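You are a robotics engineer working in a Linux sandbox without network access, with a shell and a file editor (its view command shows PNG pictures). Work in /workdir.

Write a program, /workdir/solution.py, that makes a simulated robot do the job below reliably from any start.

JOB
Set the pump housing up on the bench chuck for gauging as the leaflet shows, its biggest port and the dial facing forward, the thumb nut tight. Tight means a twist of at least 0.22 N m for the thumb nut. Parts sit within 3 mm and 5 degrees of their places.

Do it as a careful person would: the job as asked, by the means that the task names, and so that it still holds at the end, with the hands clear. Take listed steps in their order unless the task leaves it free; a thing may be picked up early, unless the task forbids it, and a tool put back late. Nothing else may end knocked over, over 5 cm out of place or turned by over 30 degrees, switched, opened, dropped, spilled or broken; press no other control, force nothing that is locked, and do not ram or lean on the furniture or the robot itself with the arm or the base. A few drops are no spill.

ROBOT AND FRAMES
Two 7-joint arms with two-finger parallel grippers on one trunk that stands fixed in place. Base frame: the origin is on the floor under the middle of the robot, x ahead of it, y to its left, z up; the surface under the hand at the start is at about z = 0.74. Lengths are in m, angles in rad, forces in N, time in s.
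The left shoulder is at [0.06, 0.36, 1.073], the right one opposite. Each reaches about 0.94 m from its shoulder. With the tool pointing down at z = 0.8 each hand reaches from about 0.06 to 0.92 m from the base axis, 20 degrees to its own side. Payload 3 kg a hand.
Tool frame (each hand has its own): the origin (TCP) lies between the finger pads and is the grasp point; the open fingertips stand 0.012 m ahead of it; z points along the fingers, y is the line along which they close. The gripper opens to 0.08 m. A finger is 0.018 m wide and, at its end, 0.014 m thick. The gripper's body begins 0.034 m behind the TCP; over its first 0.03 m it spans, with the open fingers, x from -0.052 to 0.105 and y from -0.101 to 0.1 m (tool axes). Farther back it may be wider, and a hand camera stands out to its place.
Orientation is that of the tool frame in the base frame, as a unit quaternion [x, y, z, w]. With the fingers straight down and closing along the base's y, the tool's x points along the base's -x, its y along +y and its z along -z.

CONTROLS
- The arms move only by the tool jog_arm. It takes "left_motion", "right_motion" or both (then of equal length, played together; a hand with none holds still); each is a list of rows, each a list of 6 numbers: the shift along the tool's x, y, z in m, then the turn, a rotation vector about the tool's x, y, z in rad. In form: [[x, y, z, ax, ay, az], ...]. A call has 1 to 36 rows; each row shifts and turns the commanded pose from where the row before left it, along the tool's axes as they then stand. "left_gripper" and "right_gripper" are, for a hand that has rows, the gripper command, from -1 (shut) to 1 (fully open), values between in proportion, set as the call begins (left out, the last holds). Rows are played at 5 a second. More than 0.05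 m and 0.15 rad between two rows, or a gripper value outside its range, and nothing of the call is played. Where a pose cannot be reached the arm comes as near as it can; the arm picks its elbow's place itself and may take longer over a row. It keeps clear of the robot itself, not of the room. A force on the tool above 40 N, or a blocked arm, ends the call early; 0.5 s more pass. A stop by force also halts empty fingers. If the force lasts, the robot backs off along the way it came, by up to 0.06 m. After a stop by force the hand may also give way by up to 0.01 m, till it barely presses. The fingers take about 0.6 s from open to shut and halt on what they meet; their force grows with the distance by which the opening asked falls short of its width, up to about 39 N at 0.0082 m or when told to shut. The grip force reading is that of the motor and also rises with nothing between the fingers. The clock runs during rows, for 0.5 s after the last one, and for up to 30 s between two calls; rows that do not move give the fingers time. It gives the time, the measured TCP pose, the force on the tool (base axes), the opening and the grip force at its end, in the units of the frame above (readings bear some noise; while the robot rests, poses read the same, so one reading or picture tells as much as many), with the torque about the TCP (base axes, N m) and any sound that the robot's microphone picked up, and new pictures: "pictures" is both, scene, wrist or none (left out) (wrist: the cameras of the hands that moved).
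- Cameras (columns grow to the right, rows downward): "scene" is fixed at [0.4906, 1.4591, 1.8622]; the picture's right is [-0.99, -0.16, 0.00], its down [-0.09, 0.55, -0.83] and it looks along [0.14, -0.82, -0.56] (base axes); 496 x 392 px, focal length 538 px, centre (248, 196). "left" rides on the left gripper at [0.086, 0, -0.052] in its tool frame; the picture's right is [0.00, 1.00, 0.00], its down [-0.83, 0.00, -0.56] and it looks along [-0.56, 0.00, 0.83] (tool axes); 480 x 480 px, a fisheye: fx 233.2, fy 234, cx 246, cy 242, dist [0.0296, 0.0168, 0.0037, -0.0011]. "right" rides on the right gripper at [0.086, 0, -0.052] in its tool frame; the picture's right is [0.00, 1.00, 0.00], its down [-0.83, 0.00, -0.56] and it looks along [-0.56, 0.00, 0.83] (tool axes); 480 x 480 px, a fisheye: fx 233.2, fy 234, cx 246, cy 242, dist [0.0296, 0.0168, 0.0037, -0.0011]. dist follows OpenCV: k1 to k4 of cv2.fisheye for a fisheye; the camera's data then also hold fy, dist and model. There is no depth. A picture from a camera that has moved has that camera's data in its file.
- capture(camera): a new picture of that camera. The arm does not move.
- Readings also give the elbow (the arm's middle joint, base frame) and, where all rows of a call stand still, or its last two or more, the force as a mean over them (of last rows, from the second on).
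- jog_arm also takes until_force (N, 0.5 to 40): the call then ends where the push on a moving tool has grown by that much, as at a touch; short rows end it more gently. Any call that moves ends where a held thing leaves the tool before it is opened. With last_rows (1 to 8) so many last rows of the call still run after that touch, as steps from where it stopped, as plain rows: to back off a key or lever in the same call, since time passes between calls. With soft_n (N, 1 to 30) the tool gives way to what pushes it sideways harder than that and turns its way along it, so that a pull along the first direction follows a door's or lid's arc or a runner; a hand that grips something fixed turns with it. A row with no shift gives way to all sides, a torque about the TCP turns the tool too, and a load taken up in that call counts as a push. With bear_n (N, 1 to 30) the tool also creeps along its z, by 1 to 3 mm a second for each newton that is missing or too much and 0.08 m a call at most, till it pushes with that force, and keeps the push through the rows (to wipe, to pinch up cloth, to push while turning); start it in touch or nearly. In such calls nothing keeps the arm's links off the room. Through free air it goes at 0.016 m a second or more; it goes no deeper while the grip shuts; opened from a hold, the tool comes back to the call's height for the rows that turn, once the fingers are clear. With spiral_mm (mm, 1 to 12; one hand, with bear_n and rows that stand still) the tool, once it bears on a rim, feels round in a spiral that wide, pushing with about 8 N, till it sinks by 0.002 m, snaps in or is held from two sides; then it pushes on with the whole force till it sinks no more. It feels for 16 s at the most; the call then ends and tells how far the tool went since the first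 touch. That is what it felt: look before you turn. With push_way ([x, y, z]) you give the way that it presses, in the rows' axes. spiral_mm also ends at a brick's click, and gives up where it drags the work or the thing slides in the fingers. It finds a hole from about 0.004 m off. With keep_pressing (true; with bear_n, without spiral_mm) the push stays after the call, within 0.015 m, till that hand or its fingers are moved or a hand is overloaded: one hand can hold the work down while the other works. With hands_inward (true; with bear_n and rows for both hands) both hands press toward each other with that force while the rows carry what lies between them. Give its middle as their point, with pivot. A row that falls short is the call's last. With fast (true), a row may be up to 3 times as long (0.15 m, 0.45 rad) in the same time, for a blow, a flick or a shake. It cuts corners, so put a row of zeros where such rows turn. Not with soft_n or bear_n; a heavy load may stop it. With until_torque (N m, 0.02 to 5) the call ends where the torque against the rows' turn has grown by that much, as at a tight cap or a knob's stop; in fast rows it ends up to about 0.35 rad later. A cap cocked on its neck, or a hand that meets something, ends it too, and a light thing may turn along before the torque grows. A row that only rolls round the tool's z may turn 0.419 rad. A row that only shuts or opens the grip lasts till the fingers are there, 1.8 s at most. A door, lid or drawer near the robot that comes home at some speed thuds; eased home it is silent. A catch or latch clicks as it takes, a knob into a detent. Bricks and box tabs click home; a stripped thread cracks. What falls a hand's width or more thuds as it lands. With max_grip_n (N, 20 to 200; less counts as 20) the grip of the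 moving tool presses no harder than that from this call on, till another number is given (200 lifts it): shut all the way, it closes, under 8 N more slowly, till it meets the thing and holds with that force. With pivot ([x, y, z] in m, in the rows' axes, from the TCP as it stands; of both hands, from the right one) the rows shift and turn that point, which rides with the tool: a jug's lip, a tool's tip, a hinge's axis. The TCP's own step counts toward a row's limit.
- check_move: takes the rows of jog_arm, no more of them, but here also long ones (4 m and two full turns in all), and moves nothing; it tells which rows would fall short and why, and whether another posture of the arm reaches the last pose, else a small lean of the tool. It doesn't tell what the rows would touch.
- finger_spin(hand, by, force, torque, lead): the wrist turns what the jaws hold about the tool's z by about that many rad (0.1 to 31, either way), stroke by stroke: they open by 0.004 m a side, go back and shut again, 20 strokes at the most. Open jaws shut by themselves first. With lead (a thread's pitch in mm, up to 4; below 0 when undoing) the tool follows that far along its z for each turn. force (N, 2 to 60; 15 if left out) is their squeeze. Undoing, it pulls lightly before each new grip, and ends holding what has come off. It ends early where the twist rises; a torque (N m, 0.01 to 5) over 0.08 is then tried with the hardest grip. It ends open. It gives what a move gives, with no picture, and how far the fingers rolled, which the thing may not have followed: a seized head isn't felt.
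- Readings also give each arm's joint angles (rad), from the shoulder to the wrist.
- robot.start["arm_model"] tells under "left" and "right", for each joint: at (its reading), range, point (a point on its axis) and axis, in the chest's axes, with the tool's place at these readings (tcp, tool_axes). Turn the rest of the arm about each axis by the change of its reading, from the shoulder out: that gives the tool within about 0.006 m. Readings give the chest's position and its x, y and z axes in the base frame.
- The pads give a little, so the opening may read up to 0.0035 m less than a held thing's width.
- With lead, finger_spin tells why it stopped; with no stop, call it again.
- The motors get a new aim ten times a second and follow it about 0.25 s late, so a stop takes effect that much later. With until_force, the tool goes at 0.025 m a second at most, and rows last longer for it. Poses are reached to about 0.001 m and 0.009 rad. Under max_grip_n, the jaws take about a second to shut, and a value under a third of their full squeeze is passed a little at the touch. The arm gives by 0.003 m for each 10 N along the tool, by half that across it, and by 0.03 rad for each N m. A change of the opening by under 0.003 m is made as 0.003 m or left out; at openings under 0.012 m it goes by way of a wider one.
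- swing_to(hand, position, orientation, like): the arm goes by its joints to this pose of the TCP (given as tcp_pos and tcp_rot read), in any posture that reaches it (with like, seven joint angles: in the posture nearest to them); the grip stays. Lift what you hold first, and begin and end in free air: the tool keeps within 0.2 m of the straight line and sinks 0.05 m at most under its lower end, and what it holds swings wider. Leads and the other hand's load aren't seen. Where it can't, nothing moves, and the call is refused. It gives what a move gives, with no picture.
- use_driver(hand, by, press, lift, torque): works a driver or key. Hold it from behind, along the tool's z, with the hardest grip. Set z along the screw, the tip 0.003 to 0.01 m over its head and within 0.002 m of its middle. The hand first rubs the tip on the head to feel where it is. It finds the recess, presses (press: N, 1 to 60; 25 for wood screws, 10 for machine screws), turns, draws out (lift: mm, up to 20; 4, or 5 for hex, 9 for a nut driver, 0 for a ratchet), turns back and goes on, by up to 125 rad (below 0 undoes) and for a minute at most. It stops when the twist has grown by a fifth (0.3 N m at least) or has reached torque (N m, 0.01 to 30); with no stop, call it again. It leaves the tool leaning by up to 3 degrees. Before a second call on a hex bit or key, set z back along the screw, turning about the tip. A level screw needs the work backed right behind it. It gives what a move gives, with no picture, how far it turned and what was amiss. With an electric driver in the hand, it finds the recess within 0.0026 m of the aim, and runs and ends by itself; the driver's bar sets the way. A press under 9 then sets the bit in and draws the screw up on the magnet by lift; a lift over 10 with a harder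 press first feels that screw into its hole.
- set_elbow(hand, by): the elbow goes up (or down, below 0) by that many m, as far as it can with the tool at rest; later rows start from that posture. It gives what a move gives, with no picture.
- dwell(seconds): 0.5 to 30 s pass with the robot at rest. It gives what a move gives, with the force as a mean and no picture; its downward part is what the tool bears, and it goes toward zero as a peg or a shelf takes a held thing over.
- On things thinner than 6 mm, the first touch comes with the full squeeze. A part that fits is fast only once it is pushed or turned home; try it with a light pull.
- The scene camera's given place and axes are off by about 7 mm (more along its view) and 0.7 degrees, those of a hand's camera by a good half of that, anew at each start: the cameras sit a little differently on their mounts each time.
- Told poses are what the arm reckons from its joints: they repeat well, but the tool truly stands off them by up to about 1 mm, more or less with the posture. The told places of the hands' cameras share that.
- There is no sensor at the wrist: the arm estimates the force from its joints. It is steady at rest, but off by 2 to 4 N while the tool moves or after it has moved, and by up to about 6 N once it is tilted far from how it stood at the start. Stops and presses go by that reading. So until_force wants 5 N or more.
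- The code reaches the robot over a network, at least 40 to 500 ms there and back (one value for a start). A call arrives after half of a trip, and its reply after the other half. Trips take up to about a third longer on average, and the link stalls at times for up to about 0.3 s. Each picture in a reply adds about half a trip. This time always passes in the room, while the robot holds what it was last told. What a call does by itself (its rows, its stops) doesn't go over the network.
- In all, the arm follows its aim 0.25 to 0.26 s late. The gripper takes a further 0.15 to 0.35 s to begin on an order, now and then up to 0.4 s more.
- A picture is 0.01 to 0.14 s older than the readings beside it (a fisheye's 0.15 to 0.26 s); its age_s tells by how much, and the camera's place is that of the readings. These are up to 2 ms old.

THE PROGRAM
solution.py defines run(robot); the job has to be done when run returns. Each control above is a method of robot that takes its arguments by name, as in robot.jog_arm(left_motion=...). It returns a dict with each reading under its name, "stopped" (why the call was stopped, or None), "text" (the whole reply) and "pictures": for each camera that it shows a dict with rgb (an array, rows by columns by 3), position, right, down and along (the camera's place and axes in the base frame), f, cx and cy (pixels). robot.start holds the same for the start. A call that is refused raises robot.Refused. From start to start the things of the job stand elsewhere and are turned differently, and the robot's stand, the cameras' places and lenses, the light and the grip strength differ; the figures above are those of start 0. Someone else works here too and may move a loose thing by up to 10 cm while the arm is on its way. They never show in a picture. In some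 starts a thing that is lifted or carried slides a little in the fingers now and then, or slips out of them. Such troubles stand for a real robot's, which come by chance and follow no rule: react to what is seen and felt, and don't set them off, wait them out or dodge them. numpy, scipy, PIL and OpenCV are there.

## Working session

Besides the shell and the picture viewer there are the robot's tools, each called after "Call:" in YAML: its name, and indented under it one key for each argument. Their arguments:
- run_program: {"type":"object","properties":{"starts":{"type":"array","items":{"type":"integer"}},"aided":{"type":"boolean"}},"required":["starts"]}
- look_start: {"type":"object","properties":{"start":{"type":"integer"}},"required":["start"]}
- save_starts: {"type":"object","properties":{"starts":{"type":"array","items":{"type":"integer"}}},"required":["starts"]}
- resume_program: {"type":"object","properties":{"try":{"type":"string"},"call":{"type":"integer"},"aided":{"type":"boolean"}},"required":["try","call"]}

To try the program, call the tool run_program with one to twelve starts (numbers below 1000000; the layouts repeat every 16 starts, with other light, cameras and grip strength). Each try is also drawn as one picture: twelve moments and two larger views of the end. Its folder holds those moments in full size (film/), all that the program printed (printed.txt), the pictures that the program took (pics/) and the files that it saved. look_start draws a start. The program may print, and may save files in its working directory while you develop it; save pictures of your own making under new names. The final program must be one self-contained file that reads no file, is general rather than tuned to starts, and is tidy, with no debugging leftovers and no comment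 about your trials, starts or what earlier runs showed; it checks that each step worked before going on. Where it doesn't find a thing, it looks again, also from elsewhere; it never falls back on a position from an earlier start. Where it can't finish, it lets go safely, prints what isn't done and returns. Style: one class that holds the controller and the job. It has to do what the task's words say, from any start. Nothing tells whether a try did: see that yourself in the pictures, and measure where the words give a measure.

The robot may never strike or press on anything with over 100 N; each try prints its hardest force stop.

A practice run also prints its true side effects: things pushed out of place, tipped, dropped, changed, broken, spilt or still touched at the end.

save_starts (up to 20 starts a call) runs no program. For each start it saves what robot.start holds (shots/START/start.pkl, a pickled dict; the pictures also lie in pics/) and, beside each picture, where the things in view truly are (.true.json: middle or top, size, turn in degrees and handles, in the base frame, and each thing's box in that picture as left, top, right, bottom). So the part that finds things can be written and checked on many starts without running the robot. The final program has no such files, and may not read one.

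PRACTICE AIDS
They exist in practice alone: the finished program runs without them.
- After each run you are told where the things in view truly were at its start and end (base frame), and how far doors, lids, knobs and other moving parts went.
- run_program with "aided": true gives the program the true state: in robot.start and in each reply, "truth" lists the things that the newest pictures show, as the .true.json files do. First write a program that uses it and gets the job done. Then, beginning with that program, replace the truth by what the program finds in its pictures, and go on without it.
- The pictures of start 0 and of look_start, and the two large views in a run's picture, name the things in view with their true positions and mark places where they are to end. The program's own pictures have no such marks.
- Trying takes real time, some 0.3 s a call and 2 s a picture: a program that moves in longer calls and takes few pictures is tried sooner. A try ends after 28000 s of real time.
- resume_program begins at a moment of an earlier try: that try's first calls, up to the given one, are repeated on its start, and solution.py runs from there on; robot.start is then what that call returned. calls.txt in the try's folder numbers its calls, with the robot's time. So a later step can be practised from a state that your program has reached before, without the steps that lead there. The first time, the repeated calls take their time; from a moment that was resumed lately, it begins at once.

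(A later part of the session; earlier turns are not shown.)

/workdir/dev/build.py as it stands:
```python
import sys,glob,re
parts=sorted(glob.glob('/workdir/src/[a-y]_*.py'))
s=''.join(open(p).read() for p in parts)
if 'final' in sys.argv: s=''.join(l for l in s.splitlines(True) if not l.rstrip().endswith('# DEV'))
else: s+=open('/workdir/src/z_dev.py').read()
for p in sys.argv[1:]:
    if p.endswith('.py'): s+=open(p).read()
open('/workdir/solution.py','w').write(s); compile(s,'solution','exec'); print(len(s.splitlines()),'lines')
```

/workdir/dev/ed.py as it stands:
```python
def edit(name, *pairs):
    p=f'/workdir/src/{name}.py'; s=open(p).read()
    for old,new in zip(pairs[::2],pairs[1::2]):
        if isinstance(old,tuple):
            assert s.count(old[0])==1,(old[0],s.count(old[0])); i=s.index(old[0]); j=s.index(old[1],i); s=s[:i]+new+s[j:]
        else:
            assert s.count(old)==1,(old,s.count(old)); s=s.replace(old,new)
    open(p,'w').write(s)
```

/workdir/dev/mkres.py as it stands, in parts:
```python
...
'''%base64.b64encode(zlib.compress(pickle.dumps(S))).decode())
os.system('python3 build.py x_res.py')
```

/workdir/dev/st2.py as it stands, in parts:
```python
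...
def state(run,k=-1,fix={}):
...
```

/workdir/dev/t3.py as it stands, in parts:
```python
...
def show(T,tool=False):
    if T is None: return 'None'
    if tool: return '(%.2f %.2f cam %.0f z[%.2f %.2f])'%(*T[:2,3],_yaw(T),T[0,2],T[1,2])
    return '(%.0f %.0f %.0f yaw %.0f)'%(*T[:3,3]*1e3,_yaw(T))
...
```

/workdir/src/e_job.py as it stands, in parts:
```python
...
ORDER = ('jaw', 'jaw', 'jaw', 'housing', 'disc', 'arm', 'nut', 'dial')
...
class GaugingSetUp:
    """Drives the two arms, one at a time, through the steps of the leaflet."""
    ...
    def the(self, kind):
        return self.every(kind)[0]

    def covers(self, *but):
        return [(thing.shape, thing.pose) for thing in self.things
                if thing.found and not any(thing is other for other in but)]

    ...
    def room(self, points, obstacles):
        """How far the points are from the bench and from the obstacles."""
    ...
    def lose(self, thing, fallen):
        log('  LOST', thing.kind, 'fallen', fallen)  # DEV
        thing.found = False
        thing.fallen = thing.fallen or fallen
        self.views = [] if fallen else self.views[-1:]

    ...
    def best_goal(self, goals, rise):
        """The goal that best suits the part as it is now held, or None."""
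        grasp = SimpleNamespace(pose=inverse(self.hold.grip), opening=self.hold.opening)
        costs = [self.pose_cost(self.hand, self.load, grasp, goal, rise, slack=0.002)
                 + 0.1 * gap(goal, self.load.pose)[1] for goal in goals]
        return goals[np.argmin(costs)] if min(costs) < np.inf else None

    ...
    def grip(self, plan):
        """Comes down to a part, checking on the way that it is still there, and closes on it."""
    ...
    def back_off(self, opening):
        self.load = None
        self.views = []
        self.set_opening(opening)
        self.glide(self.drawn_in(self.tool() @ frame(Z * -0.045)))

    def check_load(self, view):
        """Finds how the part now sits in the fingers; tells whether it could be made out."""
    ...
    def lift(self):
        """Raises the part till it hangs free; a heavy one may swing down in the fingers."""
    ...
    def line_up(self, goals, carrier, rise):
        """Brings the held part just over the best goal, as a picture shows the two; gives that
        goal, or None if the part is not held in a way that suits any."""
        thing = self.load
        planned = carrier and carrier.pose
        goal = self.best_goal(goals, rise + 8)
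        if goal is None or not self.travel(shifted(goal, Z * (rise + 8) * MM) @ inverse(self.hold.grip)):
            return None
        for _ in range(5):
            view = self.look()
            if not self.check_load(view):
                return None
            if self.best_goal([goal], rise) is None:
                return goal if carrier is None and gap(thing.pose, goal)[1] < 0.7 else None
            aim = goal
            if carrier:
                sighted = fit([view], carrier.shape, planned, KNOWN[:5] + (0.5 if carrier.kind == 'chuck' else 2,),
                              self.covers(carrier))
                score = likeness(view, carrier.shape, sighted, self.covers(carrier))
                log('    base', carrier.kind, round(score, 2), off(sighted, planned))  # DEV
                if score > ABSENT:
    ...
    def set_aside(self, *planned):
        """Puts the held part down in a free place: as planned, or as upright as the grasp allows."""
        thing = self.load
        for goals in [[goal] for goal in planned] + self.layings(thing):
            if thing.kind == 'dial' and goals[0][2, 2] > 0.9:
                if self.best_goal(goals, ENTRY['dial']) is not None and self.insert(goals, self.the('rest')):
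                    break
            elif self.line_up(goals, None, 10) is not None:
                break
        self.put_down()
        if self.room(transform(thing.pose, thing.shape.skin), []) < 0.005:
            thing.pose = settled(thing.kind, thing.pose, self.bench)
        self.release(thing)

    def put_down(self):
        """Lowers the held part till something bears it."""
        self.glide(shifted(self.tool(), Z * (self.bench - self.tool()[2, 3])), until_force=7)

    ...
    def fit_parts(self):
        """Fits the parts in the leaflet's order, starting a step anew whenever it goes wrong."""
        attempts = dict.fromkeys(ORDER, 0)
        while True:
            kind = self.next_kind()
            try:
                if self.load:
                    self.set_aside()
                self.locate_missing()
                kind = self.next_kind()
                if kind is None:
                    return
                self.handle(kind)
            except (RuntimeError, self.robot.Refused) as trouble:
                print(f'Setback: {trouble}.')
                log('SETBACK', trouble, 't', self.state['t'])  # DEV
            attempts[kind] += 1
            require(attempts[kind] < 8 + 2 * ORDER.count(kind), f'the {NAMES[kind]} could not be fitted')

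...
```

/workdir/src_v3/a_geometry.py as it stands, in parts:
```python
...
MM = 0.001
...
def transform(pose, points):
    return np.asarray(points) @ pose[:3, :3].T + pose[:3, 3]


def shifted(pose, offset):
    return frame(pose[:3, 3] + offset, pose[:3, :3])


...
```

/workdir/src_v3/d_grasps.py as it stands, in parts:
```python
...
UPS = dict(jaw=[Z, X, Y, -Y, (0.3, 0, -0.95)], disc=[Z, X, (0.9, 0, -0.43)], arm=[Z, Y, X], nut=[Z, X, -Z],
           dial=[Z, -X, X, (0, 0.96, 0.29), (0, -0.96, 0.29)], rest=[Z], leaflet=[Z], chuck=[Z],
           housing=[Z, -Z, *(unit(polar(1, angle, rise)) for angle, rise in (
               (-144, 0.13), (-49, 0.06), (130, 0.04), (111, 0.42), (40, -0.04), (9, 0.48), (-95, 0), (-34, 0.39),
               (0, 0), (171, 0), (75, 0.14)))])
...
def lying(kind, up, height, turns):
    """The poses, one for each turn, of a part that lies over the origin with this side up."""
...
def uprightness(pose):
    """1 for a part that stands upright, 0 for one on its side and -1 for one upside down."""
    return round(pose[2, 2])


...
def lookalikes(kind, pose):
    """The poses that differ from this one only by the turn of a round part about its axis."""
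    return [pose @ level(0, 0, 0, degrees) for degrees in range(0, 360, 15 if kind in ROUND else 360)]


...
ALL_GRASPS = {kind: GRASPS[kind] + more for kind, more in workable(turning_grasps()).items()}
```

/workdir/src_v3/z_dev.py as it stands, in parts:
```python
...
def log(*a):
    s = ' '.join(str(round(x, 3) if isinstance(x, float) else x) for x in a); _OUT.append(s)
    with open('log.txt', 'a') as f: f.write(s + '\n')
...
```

```bash
cd /workdir; grep -vE "view|base |hover|judge|leads" runs/022*/log.txt | sed -E 's/truth \[([^]]*)\] yaw (\S+) tilt (\S+) d.*/T[\1] \2 \3/' | cut -c1-170 | head -150
```

```text
PLAN housing left False 2.45 pick (0.506 0.532 0.818 cam 137 z[0.55 -0.53]) place (0.674 0.490 0.851 cam -168 z[-0.64 0.19]) t 1849.5
   travel failed True (0.480 0.400 1.100 cam 180 z[-0.00 -0.00]) (0.392 0.175 1.022 cam -120 z[-0.36 0.20]) [-0.834, 1.724, 1.993, 2.227, -1.023, 2.229, -3.639]
   SWUNG left [-0.257, -0.412, 0.147, 2.419, 0.066, 1.131, -0.148]
 approach 0.59 (542.4 497.7 828.2 yaw 122.1 up[-0.0 0.0 -1.00]) T[0.543, 0.495, 0.784] -135.0 180
 approach 0.45 (542.7 497.9 828.0 yaw 121.8 up[-0.1 0.0 -1.00]) T[0.543, 0.495, 0.784] -135.0 180
 gripped 26.9 28.2 [-2.07 1.87 2.20 | 0.2 0.1 -0.2]
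   slid 0.14 -> 0.54 [9.32 -1.07 9.74 | 0.8 15.4 0.5]
  held 0.54 [0.00 0.00 0.00 | 0.0 0.0 0.0] 26.9
   slid 0.16 -> 0.48 [16.29 -0.20 4.25 | 0.7 19.8 -0.0]
  held 0.48 [0.00 0.00 0.00 | 0.0 -0.0 -0.0] 26.2
  held 0.46 [0.23 -0.58 1.40 | 1.0 0.2 -0.8] 26.0
   slid 0.1 -> 0.25 [-4.62 -2.83 1.53 | 2.1 -1.9 2.5]
   slid 0.25 -> 0.63 [37.40 -1.31 -3.37 | 2.2 23.9 5.7]
  held 0.63 [0.00 0.00 0.00 | -0.0 -0.0 -0.0] 25.6
   slid 0.05 -> 0.26 [14.41 1.21 -4.67 | 0.0 11.4 1.0]
  held 0.26 [14.41 1.21 -4.67 | 0.0 11.4 1.0] 25.6
   stopped: stopped in row 12 (left hand): the force on the tool passed its limit at 40 N (the readings are from
   travel failed True (0.705 0.519 0.840 cam -171 z[-0.04 -0.24]) (0.706 0.519 0.843 cam -171 z[-0.04 -0.25]) [0.093, 0.764, -0.468, 1.609, 0.648, 1.047, -0.503]
  released 0.05 0.0 (680.1 505.2 807.9 yaw 61.7 up[-53.5 0.5 0.36])
  released 0.05 0.04 (676.3 497.7 796.9 yaw 57.8 up[-51.0 3.1 0.45])
  released 0.09 0.06 (681.1 496.6 793.7 yaw 60.8 up[-51.9 2.6 0.42])
  LOST housing fallen True
  found housing 0.58 (718.5 493.3 792.2 yaw 95.8 up[-56.4 -9.2 0.07]) T[0.675, 0.484, 0.794] -77.0 86
PLAN housing left False 1.74 pick (0.637 0.512 0.825 cam 153 z[0.65 0.53]) place (0.762 0.500 0.820 cam 90 z[0.00 0.64]) t 1962.1
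 approach 0.75 (718.3 493.8 792.8 yaw 95.9 up[-56.4 -9.5 0.07]) T[0.675, 0.484, 0.794] -77.0 86
   travel failed True (0.607 0.488 0.849 cam 153 z[0.65 0.53]) (0.607 0.488 0.880 cam 153 z[0.65 0.54]) [1.023, 1.011, -1.108, 2.543, 0.047, -0.574, 0.222]
SETBACK the hand did not get to the pump housing t 1974.8
PLAN housing left False 2.05 pick (0.647 0.442 0.812 cam -151 z[0.74 -0.09]) place (0.699 0.464 0.820 cam 150 z[-0.56 0.32]) t 1974.8
   SWUNG left [-0.25, -0.408, 0.141, 2.416, 0.061, 1.131, -0.147]
 approach 0.78 (718.0 493.2 792.7 yaw 95.7 up[-56.4 -9.3 0.07]) T[0.675, 0.484, 0.794] -77.0 86
 approach 0.78 (717.8 493.4 792.6 yaw 95.6 up[-56.4 -9.3 0.07]) T[0.675, 0.484, 0.794] -77.0 86
 gripped 12.4 28.1 [-0.23 0.85 0.61 | 0.8 0.1 0.1]
   slid 0.43 -> 0.74 [19.08 1.53 11.18 | 1.3 15.6 -4.2]
  held 0.74 [0.00 0.00 0.00 | 0.0 -0.0 -0.0] 12.2
  held 0.11 [0.89 1.34 0.42 | -0.2 -0.1 -1.3] 11.8
   stopped: stopped in row 9 (left hand): the held thing left the tool; the commanded pose is now the measured o
  LOST housing fallen True
SETBACK the pump housing slipped out of the fingers t 2009.8
  found housing 0.78 (675.9 505.4 740.4 yaw 24.1 up[-0.0 -0.0 1.00]) T[0.673, 0.504, 0.784] -78.0 0
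PLAN housing left True 0.58 pick (0.691 0.545 0.818 cam 159 z[0.16 -0.06]) place (0.790 0.050 0.908 cam 135 z[0.12 -0.12]) t 2037.0
 approach 0.84 (675.8 505.2 740.2 yaw 24.1 up[0.0 -0.1 1.00]) T[0.673, 0.504, 0.784] -78.0 0
 approach 0.82 (675.8 505.3 740.1 yaw 23.9 up[-0.0 -0.1 1.00]) T[0.673, 0.504, 0.784] -78.0 0
 gripped 11.8 28.6 [-0.57 0.09 -0.30 | -0.1 0.3 -0.2]
   stopped: stopped in row 3 (left hand): the held thing left the tool; the commanded pose is now the measured o
  LOST housing fallen True
SETBACK the pump housing slipped out of the fingers t 2057.7
  found housing 0.8 (678.7 508.5 740.5 yaw 14.7 up[0.0 -0.0 1.00]) T[0.676, 0.507, 0.784] -88.0 0
PLAN housing left True 0.56 pick (0.700 0.545 0.819 cam 150 z[0.15 -0.09]) place (0.790 0.050 0.908 cam 135 z[0.12 -0.12]) t 2084.8
 approach 0.83 (678.7 508.2 740.4 yaw 14.9 up[0.1 -0.0 1.00]) T[0.676, 0.507, 0.784] -88.0 0
 approach 0.81 (679.0 508.5 740.3 yaw 14.7 up[0.0 -0.0 1.00]) T[0.676, 0.507, 0.784] -88.0 0
 gripped 11.8 28.7 [-0.48 0.20 0.09 | -0.1 0.0 0.0]
  held 0.77 [-0.42 1.29 0.86 | -1.0 -0.0 -0.5] 11.8
   slid 0.18 -> 0.79 [0.71 4.59 9.61 | -2.9 -0.9 1.8]
  held 0.79 [0.00 0.00 0.00 | -0.0 0.0 0.0] 12.2
  held 0.81 [0.06 0.09 0.02 | -0.0 0.0 0.1] 12.2
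  down [0.73 -0.99 0.85 | 0.1 0.0 0.2] [-0.6, 1.3, -6.4]
  press {} [0.83 -0.84 0.87 | -0.1 -0.1 0.3] [1.3, -1.1, 1.8]
  released 0.19 0.0 (756.6 20.4 830.7 yaw -4.2 up[1.0 -0.6 1.00])
  released 0.17 0.17 (754.8 16.2 828.7 yaw 2.5 up[1.8 2.5 1.00])
  released 0.17 0.17 (756.6 19.1 830.0 yaw 2.3 up[0.4 -0.2 1.00])
  LOST housing fallen True
  found housing 0.85 (761.5 19.2 830.7 yaw 0.5 up[-14.1 -0.1 0.97]) T[0.748, 0.019, 0.872] -102.0 14
PLAN housing left True 0.69 pick (0.771 0.049 0.914 cam 133 z[0.36 -0.12]) place (0.790 0.050 0.908 cam 135 z[0.12 -0.12]) t 2220.5
 approach 0.81 (761.6 19.4 830.8 yaw 0.5 up[-14.1 -0.2 0.97]) T[0.748, 0.019, 0.872] -102.0 14
 gripped 11.8 28.2 [-0.74 -0.20 0.35 | 0.1 0.3 -0.2]
  held 0.78 [-0.25 0.27 0.32 | -0.6 0.2 -0.7] 11.8
  held 0.77 [0.06 1.11 0.82 | -1.2 0.2 -0.4] 12.0
  held 0.79 [0.10 1.11 0.82 | -1.2 0.2 -0.4] 12.0
  down [0.06 0.04 0.37 | -0.3 -0.1 -0.3] [-0.3, -0.1, -7.2]
  press {} [-0.14 0.04 0.37 | -0.3 -0.1 -0.3] [1.9, -0.3, 2.5]
  released 0.2 0.0 (758.8 22.6 831.5 yaw -4.1 up[-1.0 -0.3 1.00])
  released 0.18 0.17 (756.2 16.6 828.9 yaw 1.8 up[1.1 3.2 1.00])
  released 0.16 0.16 (757.4 19.7 830.2 yaw 2.3 up[0.2 0.6 1.00])
  LOST housing fallen True
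  LOST disc fallen False
  found housing 0.81 (761.8 20.6 831.3 yaw -0.1 up[-14.3 0.1 0.97]) T[0.748, 0.02, 0.873] -102.0 15
  found disc 0.87 (617.0 -54.1 740.6 yaw 0.0 up[0.1 -0.1 1.00]) T[0.617, -0.054, 0.775] -98.0 0
PLAN housing left True 0.7 pick (0.771 0.050 0.914 cam 132 z[0.36 -0.12]) place (0.790 0.050 0.908 cam 135 z[0.12 -0.12]) t 2440.5
 approach 0.8 (762.0 20.7 831.2 yaw -0.2 up[-14.4 0.1 0.97]) T[0.748, 0.02, 0.873] -102.0 15
 gripped 11.8 28.5 [-0.08 -0.36 0.04 | -0.1 -0.2 -0.3]
  held 0.78 [-0.23 0.70 0.70 | -0.7 0.6 -1.3] 11.8
  held 0.77 [0.22 1.62 1.23 | -1.4 0.6 -0.8] 12.0
  held 0.77 [0.23 1.66 1.24 | -1.4 0.6 -0.8] 12.0
  down [-0.32 0.35 0.73 | -0.0 0.3 -0.1] [-0.1, -0.1, -5.2]
  press {} [-0.12 0.21 0.55 | -0.1 -0.0 -0.1] [2.6, 0.6, 3.5]
  released 0.17 0.0 (759.0 20.9 830.4 yaw -1.9 up[-1.1 0.8 1.00])
  released 0.17 0.16 (755.7 16.9 828.7 yaw 1.7 up[1.8 3.0 1.00])
  released 0.16 0.15 (756.6 18.4 829.3 yaw 1.8 up[0.7 1.0 1.00])
  LOST housing fallen True
  LOST disc fallen False
  found housing 0.83 (762.4 20.6 831.3 yaw -0.1 up[-14.6 0.1 0.97]) T[0.748, 0.02, 0.873] -102.0 15
  found disc 0.89 (617.1 -54.4 739.7 yaw 0.0 up[0.1 -0.1 1.00]) T[0.617, -0.054, 0.775] -98.0 0
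PLAN housing left True 0.72 pick (0.771 0.050 0.914 cam 132 z[0.37 -0.12]) place (0.790 0.050 0.908 cam 135 z[0.12 -0.12]) t 2623.4
 approach 0.82 (762.4 20.4 831.3 yaw -0.1 up[-14.4 0.1 0.97]) T[0.748, 0.02, 0.873] -102.0 15
 gripped 11.8 27.7 [-0.72 -0.59 0.20 | -0.3 -0.4 -0.0]
  held 0.76 [-0.14 0.30 0.62 | -0.9 0.6 -1.3] 11.8
  held 0.77 [0.28 1.28 1.12 | -1.5 0.7 -0.9] 12.0
  held 0.76 [0.32 1.33 1.12 | -1.5 0.7 -0.9] 12.0
  down [0.04 -0.71 0.64 | 0.0 -0.4 -0.1] [-0.3, -1.6, -1.2]
  press {} [0.09 -0.32 0.63 | 0.2 -0.1 -0.1] [-1.1, -0.9, 1.0]
  released 0.24 0.0 (760.8 20.1 830.4 yaw 2.0 up[-2.6 0.2 1.00])
  released 0.23 0.18 (760.2 18.6 829.7 yaw 1.1 up[-1.7 0.9 1.00])
  released 0.22 0.2 (760.5 17.5 829.3 yaw 1.3 up[-1.8 1.2 1.00])
  LOST housing fallen True
  LOST disc fallen False
  found housing 0.82 (762.3 20.4 831.2 yaw 0.3 up[-14.5 -0.2 0.97]) T[0.748, 0.02, 0.873] -102.0 15
  found disc 0.86 (617.1 -54.3 740.2 yaw 0.0 up[0.1 -0.1 1.00]) T[0.617, -0.054, 0.775] -98.0 0
PLAN housing left True 0.71 pick (0.771 0.050 0.914 cam 132 z[0.37 -0.12]) place (0.790 0.050 0.908 cam 135 z[0.12 -0.12]) t 2834.8
 approach 0.81 (762.7 20.2 831.3 yaw 0.5 up[-14.5 -0.1 0.97]) T[0.748, 0.02, 0.873] -102.0 15
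 gripped 11.8 28.1 [-0.54 0.28 -0.05 | 0.1 0.1 -0.2]
  held 0.79 [0.29 0.84 0.47 | -0.6 0.3 -0.2] 11.8
  held 0.78 [0.69 1.90 1.05 | -1.3 0.4 0.3] 12.0
  held 0.77 [0.73 1.96 1.03 | -1.3 0.4 0.4] 12.0
  down [0.04 -0.22 0.38 | -0.0 0.2 0.2] [0.3, -0.6, -7.3]
  press {} [0.30 -0.21 0.34 | -0.0 -0.1 0.2] [3.3, -0.1, 2.4]
  released 0.23 0.0 (760.2 20.7 830.3 yaw 0.9 up[-2.5 -0.2 1.00])
  released 0.2 0.18 (761.0 18.5 829.1 yaw 1.9 up[-2.2 1.2 1.00])
  released 0.2 0.18 (758.1 19.0 829.4 yaw 2.8 up[-0.2 0.8 1.00])
  LOST housing fallen True
  LOST disc fallen False
  found housing 0.82 (761.8 20.4 831.0 yaw 0.3 up[-14.1 0.0 0.97]) T[0.748, 0.02, 0.872] -102.0 14
  found disc 0.87 (617.2 -54.5 740.0 yaw -0.0 up[0.0 -0.1 1.00]) T[0.617, -0.054, 0.775] -98.0 0
PLAN housing left True 0.69 pick (0.771 0.050 0.914 cam 132 z[0.36 -0.12]) place (0.790 0.050 0.908 cam 135 z[0.12 -0.12]) t 3051.4
 approach 0.81 (762.1 20.5 831.1 yaw 0.3 up[-14.3 -0.1 0.97]) T[0.748, 0.02, 0.872] -102.0 14
 gripped 11.8 27.9 [-0.84 0.40 0.71 | -0.2 -0.2 -0.4]
   slid 0.07 -> 0.31 [31.67 0.24 -2.66 | -0.3 20.9 2.7]
  held 0.31 [0.00 0.00 0.00 | -0.0 0.0 -0.0] 15.5
   stopped: stopped in row 1 (left hand): the held thing left the tool; the commanded pose is now the measured o
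  LOST housing fallen True
SETBACK the pump housing slipped out of the fingers t 3072.7
```

```bash
cd /workdir/dev; cat > p8.py <<'E'
from ed import edit
edit('e_job',
'''            if not self.check_load(view):
                return None
            if self.best_goal([goal], rise) is None:''',
'''            if not self.check_load(view):
                return None if carrier else goal
            if self.best_goal([goal], rise) is None:''',
'''self.line_up(goals, None, 10) is not None''','''self.line_up(goals, None, thing.shape.radius / 2 / MM) is not None''',
'''8 + 2 * ORDER.count(kind)''','''10 + 3 * ORDER.count(kind)''')
E
python3 p8.py; cat > x_lay.py <<'E'

# practice: the program first lays a part gently on its side, then has to right it
def _practice(todo, seed):
    rng = np.random.default_rng(seed)
    handle = GaugingSetUp.handle
    def laying(self, kind):
        thing = self.the(kind)
        if not todo.get(kind) or not thing.found or uprightness(thing.pose) != 1:
            return handle(self, kind)
        up = UPS[kind][todo[kind].pop(0)]
        for _ in range(300):
            place = np.array([rng.uniform(0.6, 0.86), rng.uniform(-0.4, -0.12), 0])
            goal = shifted(lying(kind, up, self.bench, [rng.uniform(0, 360)])[0], place)
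            if self.room(transform(goal, thing.shape.skin) + Z * 0.02, self.covers(thing)) < 0.012: continue
            plan = self.plan([thing], ALL_GRASPS[kind], lookalikes(kind, goal), 30)
            if plan: break
        else:
            log('PRACTICE cannot lay', kind, up); return
        log('PRACTICE lay', kind, up, show(goal), 't', self.state['t'])
        self.grip(plan); self.lift(); self.line_up([plan.goal], None, 15); self.put_down()
        self.back_off(self.hold.opening); self.lose(thing, fallen=True); thing.pose = shifted(thing.pose, (0.03, 0.03, 0.1))
    GaugingSetUp.handle = laying
E
sed -i "s/^os.system('python3 build.py x_res.py')/os.system('python3 build.py x_res.py '+' '.join(sys.argv[4:]))/" mkres.py
cd ..; for r in 50 52; do grep -B3 -A1 "PLAN disc" runs/019_start$r/log.txt | cut -c1-150; done
```

```text
      view 37 call 108
  released 0.84 0.0 (760.7 18.7 830.1 yaw 0.2 up[-0.1 -0.1 1.00])
  judge housing True [1.20 -0.41 0.49 | 0.1 -0.2 0.3] truth [0.758, 0.019, 0.874] yaw -102.0 tilt 0 d [ 1.2 -3.   0.1]
PLAN disc right True 0.56 pick (0.579 -0.063 0.800 cam -180 z[-0.34 0.00]) place (0.760 0.019 0.924 cam -30 z[0.29 -0.17]) t 235.6
      view 38 call 112
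      view 39 call 116
  released 0.76 0.0 (761.1 20.8 831.0 yaw -0.9 up[-0.2 -0.2 1.00])
  judge housing True [1.08 1.19 1.27 | 0.1 -0.1 -0.5] truth [0.758, 0.02, 0.874] yaw -103.0 tilt 0 d [ 1.5 -2.   1. ]
PLAN disc right True 0.56 pick (0.612 -0.105 0.800 cam -180 z[-0.34 -0.00]) place (0.760 0.019 0.924 cam -30 z[0.30 -0.17]) t 223.5
      view 40 call 120
```

```bash
cd /workdir/dev; echo "_practice(dict(disc=[1], arm=[1], dial=[1]), 1)" > x_go.py; python3 mkres.py 019_start50 37 "pass" x_lay.py x_go.py; sed -n 106,110p ../runs/019_start50/calls.txt
```

```text
1798 lines
[('housing', True, True), ('jaw', True, True), ('jaw', True, True), ('jaw', True, True)]
106 234.1 s jog_arm
107 235.6 s jog_arm
108 235.8 s capture
109 242.2 s jog_arm
110 244.3 s jog_arm
```

Call:
resume_program:
  try: "019_start50"
  call: 108
  aided: true

```text
start 50: the program ran to its end; ended at 788 s after 197 calls; force stops 0; side effects: none; picture: runs/023_start50/film.png
truly, at the start (base frame, m): top jaw middle [0.595, 0.218, 0.754], turned -66.0 degrees; top jaw middle [0.58, 0.139, 0.754], turned -83.0 degrees; top jaw middle [0.666, 0.196, 0.754], turned -86.0 degrees; pump housing middle [0.651, 0.384, 0.784], turned -69.0 degrees; setting disc middle [0.579, -0.062, 0.775], turned -96.0 degrees; gauge arm middle [0.671, -0.177, 0.747], turned -98.0 degrees; dial gauge middle [0.801, -0.303, 0.802], turned -109.0 degrees; thumb nut middle [0.703, -0.356, 0.754], turned -103.0 degrees; gauge rest middle [0.801, -0.303, 0.765], turned -109.0 degrees
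truly, at the end (base frame, m): top jaw middle [0.775, -0.006, 0.827], turned -60.0 degrees; top jaw middle [0.73, 0.02, 0.827], turned 180.0 degrees; top jaw middle [0.775, 0.046, 0.827], turned 61.0 degrees; pump housing middle [0.758, 0.019, 0.874], turned -102.0 degrees; setting disc middle [0.761, 0.019, 0.899], turned 168.0 degrees; gauge arm middle [0.76, -0.029, 0.972], turned -90.0 degrees; dial gauge middle [0.76, 0.02, 0.991], turned -90.0 degrees; thumb nut middle [0.76, -0.077, 0.993], turned -132.0 degrees
The set-up is complete.
real s 815 cpu 40 views 61
```

```bash
cd /workdir; cat > dev/brief.sh <<'E'
#!/bin/bash
grep -vE "view|base |hover|judge .* False|leads|down |inspect" /workdir/runs/$1*/log.txt | sed -E 's/truth \[([^]]*)\] yaw (\S+) tilt (\S+) d.*/T[\1] \2 \3/; s/^(  held [0-9.]+) .*/\1/' | cut -c1-${2:-150} | awk '/^  held/{h=h" "$2; next} /^ approach/{h=h" a"$2; next} {if(h!=""){print "  ..."h; h=""}; print}'
E
chmod +x dev/brief.sh; dev/brief.sh 023
```

```text
PRACTICE lay disc [1. 0. 0.] (573.4 -197.3 775.9 yaw 0.0 up[55.7 13.6 0.00]) t 235.8
  ... a0.86 a0.85
 gripped 23.5 25.4 [-0.31 0.42 0.71 | -0.2 0.2 -0.1]
  ... 0.74 0.73 0.69
  LOST disc fallen True
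  found disc 0.71 (591.7 -189.4 779.9 yaw 11.5 up[50.6 10.3 -0.43]) T[0.622, -0.183, 0.765] -105.0 115
PLAN disc right False 4.19 pick (0.630 -0.182 0.767 cam -168 z[-0.57 -0.12]) place (0.797 -0.464 0.781 cam 60 z[0.09 0.15]) t 290.2
  ... a0.66 a0.61
 gripped 23.5 24.9 [0.78 -0.35 0.10 | -0.2 -0.0 -0.0]
  ... 0.54 0.62 0.61
  released 0.22 0.0 (818.7 -431.9 775.6 yaw -121.9 up[-30.3 -48.6 -0.00])
  released 0.18 0.13 (822.4 -425.6 775.8 yaw -123.5 up[-31.6 -47.8 -0.00])
  released 0.19 0.18 (819.1 -430.1 775.0 yaw 57.6 up[-30.6 -48.4 0.00])
  LOST disc fallen True
  found disc 0.64 (806.6 -447.5 780.2 yaw -118.1 up[-24.3 -45.6 -0.43]) T[0.791, -0.475, 0.765] 135.0 115
PLAN disc right False 2.04 pick (0.781 -0.496 0.760 cam -118 z[0.20 0.38]) place (0.805 -0.459 0.809 cam -0 z[0.93 0.00]) t 338.7
  ... a0.74 a0.68
 gripped 23.5 25.3 [0.30 -0.75 -0.42 | -0.2 -0.0 0.0]
   slid 0.45 -> 0.53 [1.40 -0.54 0.49 | 0.5 1.3 -0.2]
  ... 0.53 0.41
   slid 0.42 -> 0.53 [2.05 -0.04 -1.26 | 0.4 0.1 -0.6]
  ... 0.53 0.48
   slid 0.42 -> 0.49 [1.79 -0.47 -1.31 | 0.5 -0.0 -0.2]
  ... 0.49
   slid 0.32 -> 0.45 [2.82 -1.31 -4.60 | 0.5 -2.1 0.5]
   slid 0.45 -> 0.56 [1.29 0.51 1.76 | 0.3 2.2 -1.0]
  ... 0.56
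  released 0.87 0.0 (793.8 -459.2 739.6 yaw 179.6 up[0.0 0.2 1.00])
  released 0.86 0.79 (793.6 -459.4 739.3 yaw 179.6 up[-0.1 0.2 1.00])
  released 0.86 0.86 (793.6 -459.4 739.3 yaw 179.6 up[-0.1 0.2 1.00])
PLAN disc right True 0.36 pick (0.793 -0.459 0.799 cam 180 z[-0.34 -0.00]) place (0.760 0.019 0.925 cam -30 z[0.30 -0.17]) t 394.1
  ... a0.84 a0.76
 gripped 23.8 24.6 [0.79 -0.01 0.84 | -0.0 -0.4 0.1]
  ... 0.76 0.78 0.72
  press {} [0.86 -0.63 -0.61 | -0.2 0.1 -0.1] [0.5, -3.6, 8.4]
  released 0.75 0.0 (761.2 20.0 862.2 yaw -30.1 up[-0.7 0.5 1.00])
  judge disc True [1.12 1.46 -2.33 | -0.5 -0.6 -0.1] T[0.761, 0.019, 0.899] 168.0 0
PRACTICE cannot lay arm [0. 1. 0.]
PLAN arm right True 0.66 pick (0.670 -0.190 0.753 cam -98 z[-0.00 -0.00]) place (0.760 -0.042 0.979 cam -90 z[0.00 0.00]) t 435.0
  ... a0.83 a0.86
 gripped 25.8 25.0 [0.38 -0.21 -0.61 | 0.2 -0.4 -0.1]
  ... 0.79 0.81 0.79
  press {} [-0.23 0.28 -1.19 | 0.2 -0.2 -0.2] [-0.4, -1.5, 7.8]
  released 0.82 0.0 (760.7 -76.4 964.3 yaw 90.1 up[-0.9 2.5 1.00])
  judge arm True [0.37 0.17 -0.17 | -2.6 -0.9 0.1] T[0.76, -0.028, 0.97] -90.0 3
PLAN nut right True 0.39 pick (0.703 -0.356 0.760 cam 180 z[0.00 0.00]) place (0.760 -0.077 1.000 cam -180 z[0.00 0.00]) t 469.2
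  ... a0.71 a0.63
 gripped 33.7 25.5 [0.52 0.25 0.27 | -0.1 0.2 0.0]
  ... 0.62 0.51 0.5
  press {} [0.25 -0.21 7.19 | 0.0 0.1 0.3] [2.6, -3.0, 9.2]
  spin 20.246 [0.7594, -0.0771, 1.0032] 568.0
  spin 15.533 [0.7591, -0.077, 0.9996] 632.1
   stopped: the twist at the wrist rose to the torque asked for
  spin 2.356 [0.7604, -0.0766, 0.9993] 665.6
  released 0.61 0.0 (759.5 -76.6 978.1 yaw 165.1 up[1.3 -0.6 1.00])
  judge nut True [-0.84 -0.02 -0.52 | 0.5 1.3 0.0] T[0.76, -0.077, 0.993] -132.0 0
PRACTICE lay dial [-1. -0. -0.] (710.3 -245.5 750.7 yaw 0.0 up[-25.9 51.1 0.00]) t 667.1
  ... a0.72 a0.65
 gripped 56.6 25.3 [1.15 0.19 0.72 | -0.1 0.1 0.0]
  ... 0.59 0.58 0.58
  LOST dial fallen True
  found dial 0.61 (709.8 -245.0 751.0 yaw 17.6 up[-25.9 51.1 -0.00]) T[0.719, -0.265, 0.751] 27.0 90
PLAN dial right True 1.44 pick (0.710 -0.244 0.755 cam 117 z[0.08 -0.15]) place (0.756 0.020 1.014 cam -0 z[0.99 0.00]) t 726.9
  ... a0.66 a0.65
 gripped 56.6 25.4 [0.52 0.37 0.34 | 0.4 0.1 -0.1]
  ... 0.57 0.59 0.58
  press {} [0.03 -0.49 1.12 | -0.1 -0.4 -0.3] [-0.2, -2.2, 11.7]
  released 0.72 0.0 (760.9 20.4 1012.9 yaw -0.2 up[0.3 0.2 1.00])
  judge dial True [0.76 0.04 -0.15 | -0.3 0.4 -0.3] T[0.76, 0.02, 0.991] -90.0 0
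```

```bash
cd /workdir/dev; python3 build.py; (timeout 500 python3 t5.py arm dial > o1.txt &  timeout 500 python3 t5.py disc nut jaw > o2.txt; wait); cat o1.txt o2.txt
```

```text
1764 lines
arm [0. 1. 0.] 10 r4.6 [1.0.0.] r2.5 [0.0.1.] r0.8 OK 3s
arm [0. 1. 0.] 130 r4.7 [1.0.0.] r2.5 [0.0.1.] r0.8 OK 1s
arm [1. 0. 0.] 10 l3.7 OK 0s
arm [1. 0. 0.] 130 r2.2 [1.0.0.] r2.8 [0.0.1.] r0.8 OK 6s
dial [-1. -0. -0.] 10 r2.5 OK 0s
dial [-1. -0. -0.] 130 r1.7 OK 0s
dial [1. 0. 0.] 10 r4.5 [0.0.1.] r1.7 OK 2s
dial [1. 0. 0.] 130 r5.6 [0.0.1.] r0.7 OK 1s
dial [0.  1.  0.3] 10 r2.3 [0.0.1.] r0.7 OK 0s
dial [0.  1.  0.3] 130 l3.0 OK 0s
dial [ 0.  -1.   0.3] 10 r3.3 OK 0s
dial [ 0.  -1.   0.3] 130 r2.8 [0.0.1.] r1.1 OK 1s
disc [1. 0. 0.] 10 l2.2 OK 0s
disc [1. 0. 0.] 130 r2.5 OK 0s
disc [ 0.9  0.  -0.4] 10 l2.6 [0.-0.1.]t l0.3 OK 2s
disc [ 0.9  0.  -0.4] 130 l4.9 [1.0.0.] l2.0 OK 1s
nut [1. 0. 0.] 10 r3.0 [0.0.1.]t r0.7 OK 1s
nut [1. 0. 0.] 130 r1.8 [0.0.1.]t r0.7 OK 2s
nut [-0. -0. -1.] 10 r4.4 [1.0.-0.]t r2.8 [0.0.1.]t r0.7 OK 14s
nut [-0. -0. -1.] 130 r4.4 [1.0.-0.]t r2.8 [0.0.1.]t r0.7 OK 13s
jaw [1. 0. 0.] 10 l2.2 [0.0.1.]t l0.6 OK 2s
jaw [1. 0. 0.] 130 l3.0 [0.0.1.]t l0.6 OK 2s
jaw [0. 1. 0.] 10 l2.2 [0.1.0.] l2.4 [-0.0.1.]t l0.7 OK 3s
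jaw [0. 1. 0.] 130 l3.9 [-0.0.1.]t l1.0 OK 2s
jaw [-0. -1. -0.] 10 r3.4 [0.-0.1.]t l0.5 OK 1s
jaw [-0. -1. -0.] 130 l3.2 [0.-1.0.] l2.7 [0.-0.1.]t l0.5 OK 4s
jaw [ 0.3  0.  -1. ] 10 r3.4 [1.0.0.] l1.7 [0.0.1.]t l0.6 OK 3s
jaw [ 0.3  0.  -1. ] 130 l3.5 [0.30.-1.] l3.8 [1.0.0.] l2.2 [0.0.1.]t l0.5 OK 5s
```

```bash
cd /workdir/dev; python3 - <<'E'
s=open('x_lay.py').read()
s=s.replace("or uprightness(thing.pose) != 1:","or (uprightness(thing.pose) != 1 and todo[kind][0] > 0):").replace("UPS[kind][todo[kind].pop(0)]","UPS[kind][abs(todo[kind].pop(0))]")
open('x_lay.py','w').write(s)
E
echo "_practice(dict(arm=[2, -1], dial=[2, 3]), 2)" > x_go.py; python3 mkres.py 019_start52 39 "pass" x_lay.py x_go.py
```

```text
1798 lines
[('housing', True, True), ('jaw', True, True), ('jaw', True, True), ('jaw', True, True)]
```

Call:
resume_program:
  try: "019_start52"
  call: 116
  aided: true

```text
start 52: the program ran to its end; ended at 581 s after 96 calls; force stops 0; side effects: none; picture: runs/024_start52/film.png
truly, at the start (base frame, m): top jaw middle [0.583, 0.169, 0.754], turned -114.0 degrees; top jaw middle [0.684, 0.181, 0.754], turned -81.0 degrees; top jaw middle [0.761, 0.201, 0.754], turned -49.0 degrees; pump housing middle [0.707, 0.355, 0.784], turned -99.0 degrees; setting disc middle [0.611, -0.107, 0.775], turned -126.0 degrees; gauge arm middle [0.702, -0.245, 0.747], turned -109.0 degrees; dial gauge middle [0.828, -0.217, 0.802], turned -83.0 degrees; thumb nut middle [0.681, -0.358, 0.754], turned -123.0 degrees
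truly, at the end (base frame, m): top jaw middle [0.775, -0.006, 0.827], turned -60.0 degrees; top jaw middle [0.775, 0.046, 0.827], turned 60.0 degrees; top jaw middle [0.73, 0.02, 0.827], turned -180.0 degrees; pump housing middle [0.757, 0.02, 0.874], turned -103.0 degrees; setting disc middle [0.76, 0.021, 0.899], turned 98.0 degrees; gauge arm middle [0.76, -0.029, 0.972], turned -90.0 degrees; dial gauge middle [0.76, 0.02, 0.991], turned -90.0 degrees; thumb nut middle [0.76, -0.077, 0.993], turned -144.0 degrees
The set-up is complete.
real s 686 cpu 34 views 27
```

```bash
cd /workdir; dev/brief.sh 024
```

```text
PLAN disc right True 0.56 pick (0.612 -0.105 0.800 cam -180 z[-0.34 -0.00]) place (0.760 0.021 0.924 cam -31 z[0.30 -0.17]) t 223.6
  ... a0.8 a0.76
 gripped 23.6 31.1 [-0.25 -0.32 -0.01 | -0.0 -0.1 -0.3]
  ... 0.76 0.89 0.88
  press {} [0.37 -0.19 0.24 | 0.2 -0.1 0.5] [2.0, -4.8, 7.6]
  released 0.79 0.0 (760.5 20.1 865.4 yaw 150.0 up[0.5 -0.0 1.00])
  judge disc True [0.06 -0.43 1.04 | 0.0 0.7 0.5] T[0.76, 0.021, 0.899] 98.0 0
PRACTICE cannot lay arm [1. 0. 0.]
PRACTICE cannot lay arm [0. 1. 0.]
PLAN arm right True 0.66 pick (0.694 -0.270 0.754 cam -109 z[0.00 -0.00]) place (0.760 -0.056 0.979 cam -90 z[0.00 0.00]) t 264.8
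  ... a0.83 a0.79
 gripped 25.8 31.3 [-0.17 0.03 -0.29 | 0.1 0.1 -0.2]
   slid 0.6 -> 0.7 [-2.54 0.16 1.28 | 0.5 -2.3 -0.1]
  ... 0.7 0.64
   slid 0.61 -> 0.7 [-3.58 0.26 2.04 | 0.2 -2.8 0.2]
  ... 0.7 0.69
  press {} [0.52 -0.18 24.60 | -0.2 -0.4 -0.1] [-1.3, -1.8, 8.8]
   stopped: stopped in row 6 (right hand): it sank and bears again, or is held from two sides; the commanded pos
  press {'spiral_mm': 4} [-0.28 5.48 -4.31 | 2.9 -0.8 0.7] [0.6, -2.1, 0.8]
  press {} [-0.21 5.46 -4.28 | 2.8 -0.9 0.6] [-1.2, -2.9, 8.9]
  released 0.84 0.0 (760.0 -75.6 964.4 yaw 89.9 up[1.1 2.6 1.00])
  judge arm True [-0.23 2.22 -0.57 | -2.7 1.2 0.0] T[0.76, -0.028, 0.97] -90.0 3
PLAN nut right True 0.39 pick (0.682 -0.357 0.760 cam -180 z[0.00 -0.00]) place (0.760 -0.078 1.000 cam 180 z[0.00 0.00]) t 312.7
  ... a0.65 a0.66
 gripped 33.4 30.7 [-0.31 -0.05 -0.05 | 0.3 -0.4 -0.1]
  ... 0.65 0.56 0.56 0.53
  press {} [1.45 0.33 6.91 | -0.2 -0.2 0.3] [0.9, -0.9, 9.5]
  spin 17.104 [0.7604, -0.0775, 1.0027] 408.2
  spin 15.708 [0.7604, -0.0764, 0.9982] 472.2
   stopped: the twist at the wrist rose to the torque asked for
  spin 5.707 [0.7619, -0.0784, 0.9975] 511.2
  released 0.6 0.0 (761.3 -78.2 977.4 yaw -0.1 up[0.7 -0.1 1.00])
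  judge nut True [1.01 -0.38 -1.61 | -0.0 0.8 0.0] T[0.76, -0.077, 0.993] -144.0 0
PRACTICE cannot lay dial [1. 0. 0.]
PRACTICE cannot lay dial (0, 0.96, 0.29)
PLAN dial right True 0.63 pick (0.828 -0.218 0.827 cam 7 z[0.34 0.04]) place (0.759 0.019 1.017 cam -0 z[0.34 0.00]) t 512.5
  ... a0.74
 gripped 56.2 31.1 [-0.07 0.16 0.64 | -0.0 -0.0 0.0]
  ... 0.81 0.76 0.73
  press {} [-0.09 -0.49 -0.86 | -0.1 -0.2 0.0] [0.4, -6.9, 9.1]
  released 0.75 0.0 (759.8 18.7 1011.6 yaw -0.3 up[-0.4 -0.6 1.00])
  judge dial True [-0.64 -0.37 -1.92 | 0.5 -0.3 -0.2] T[0.76, 0.02, 0.991] -90.0 0
```

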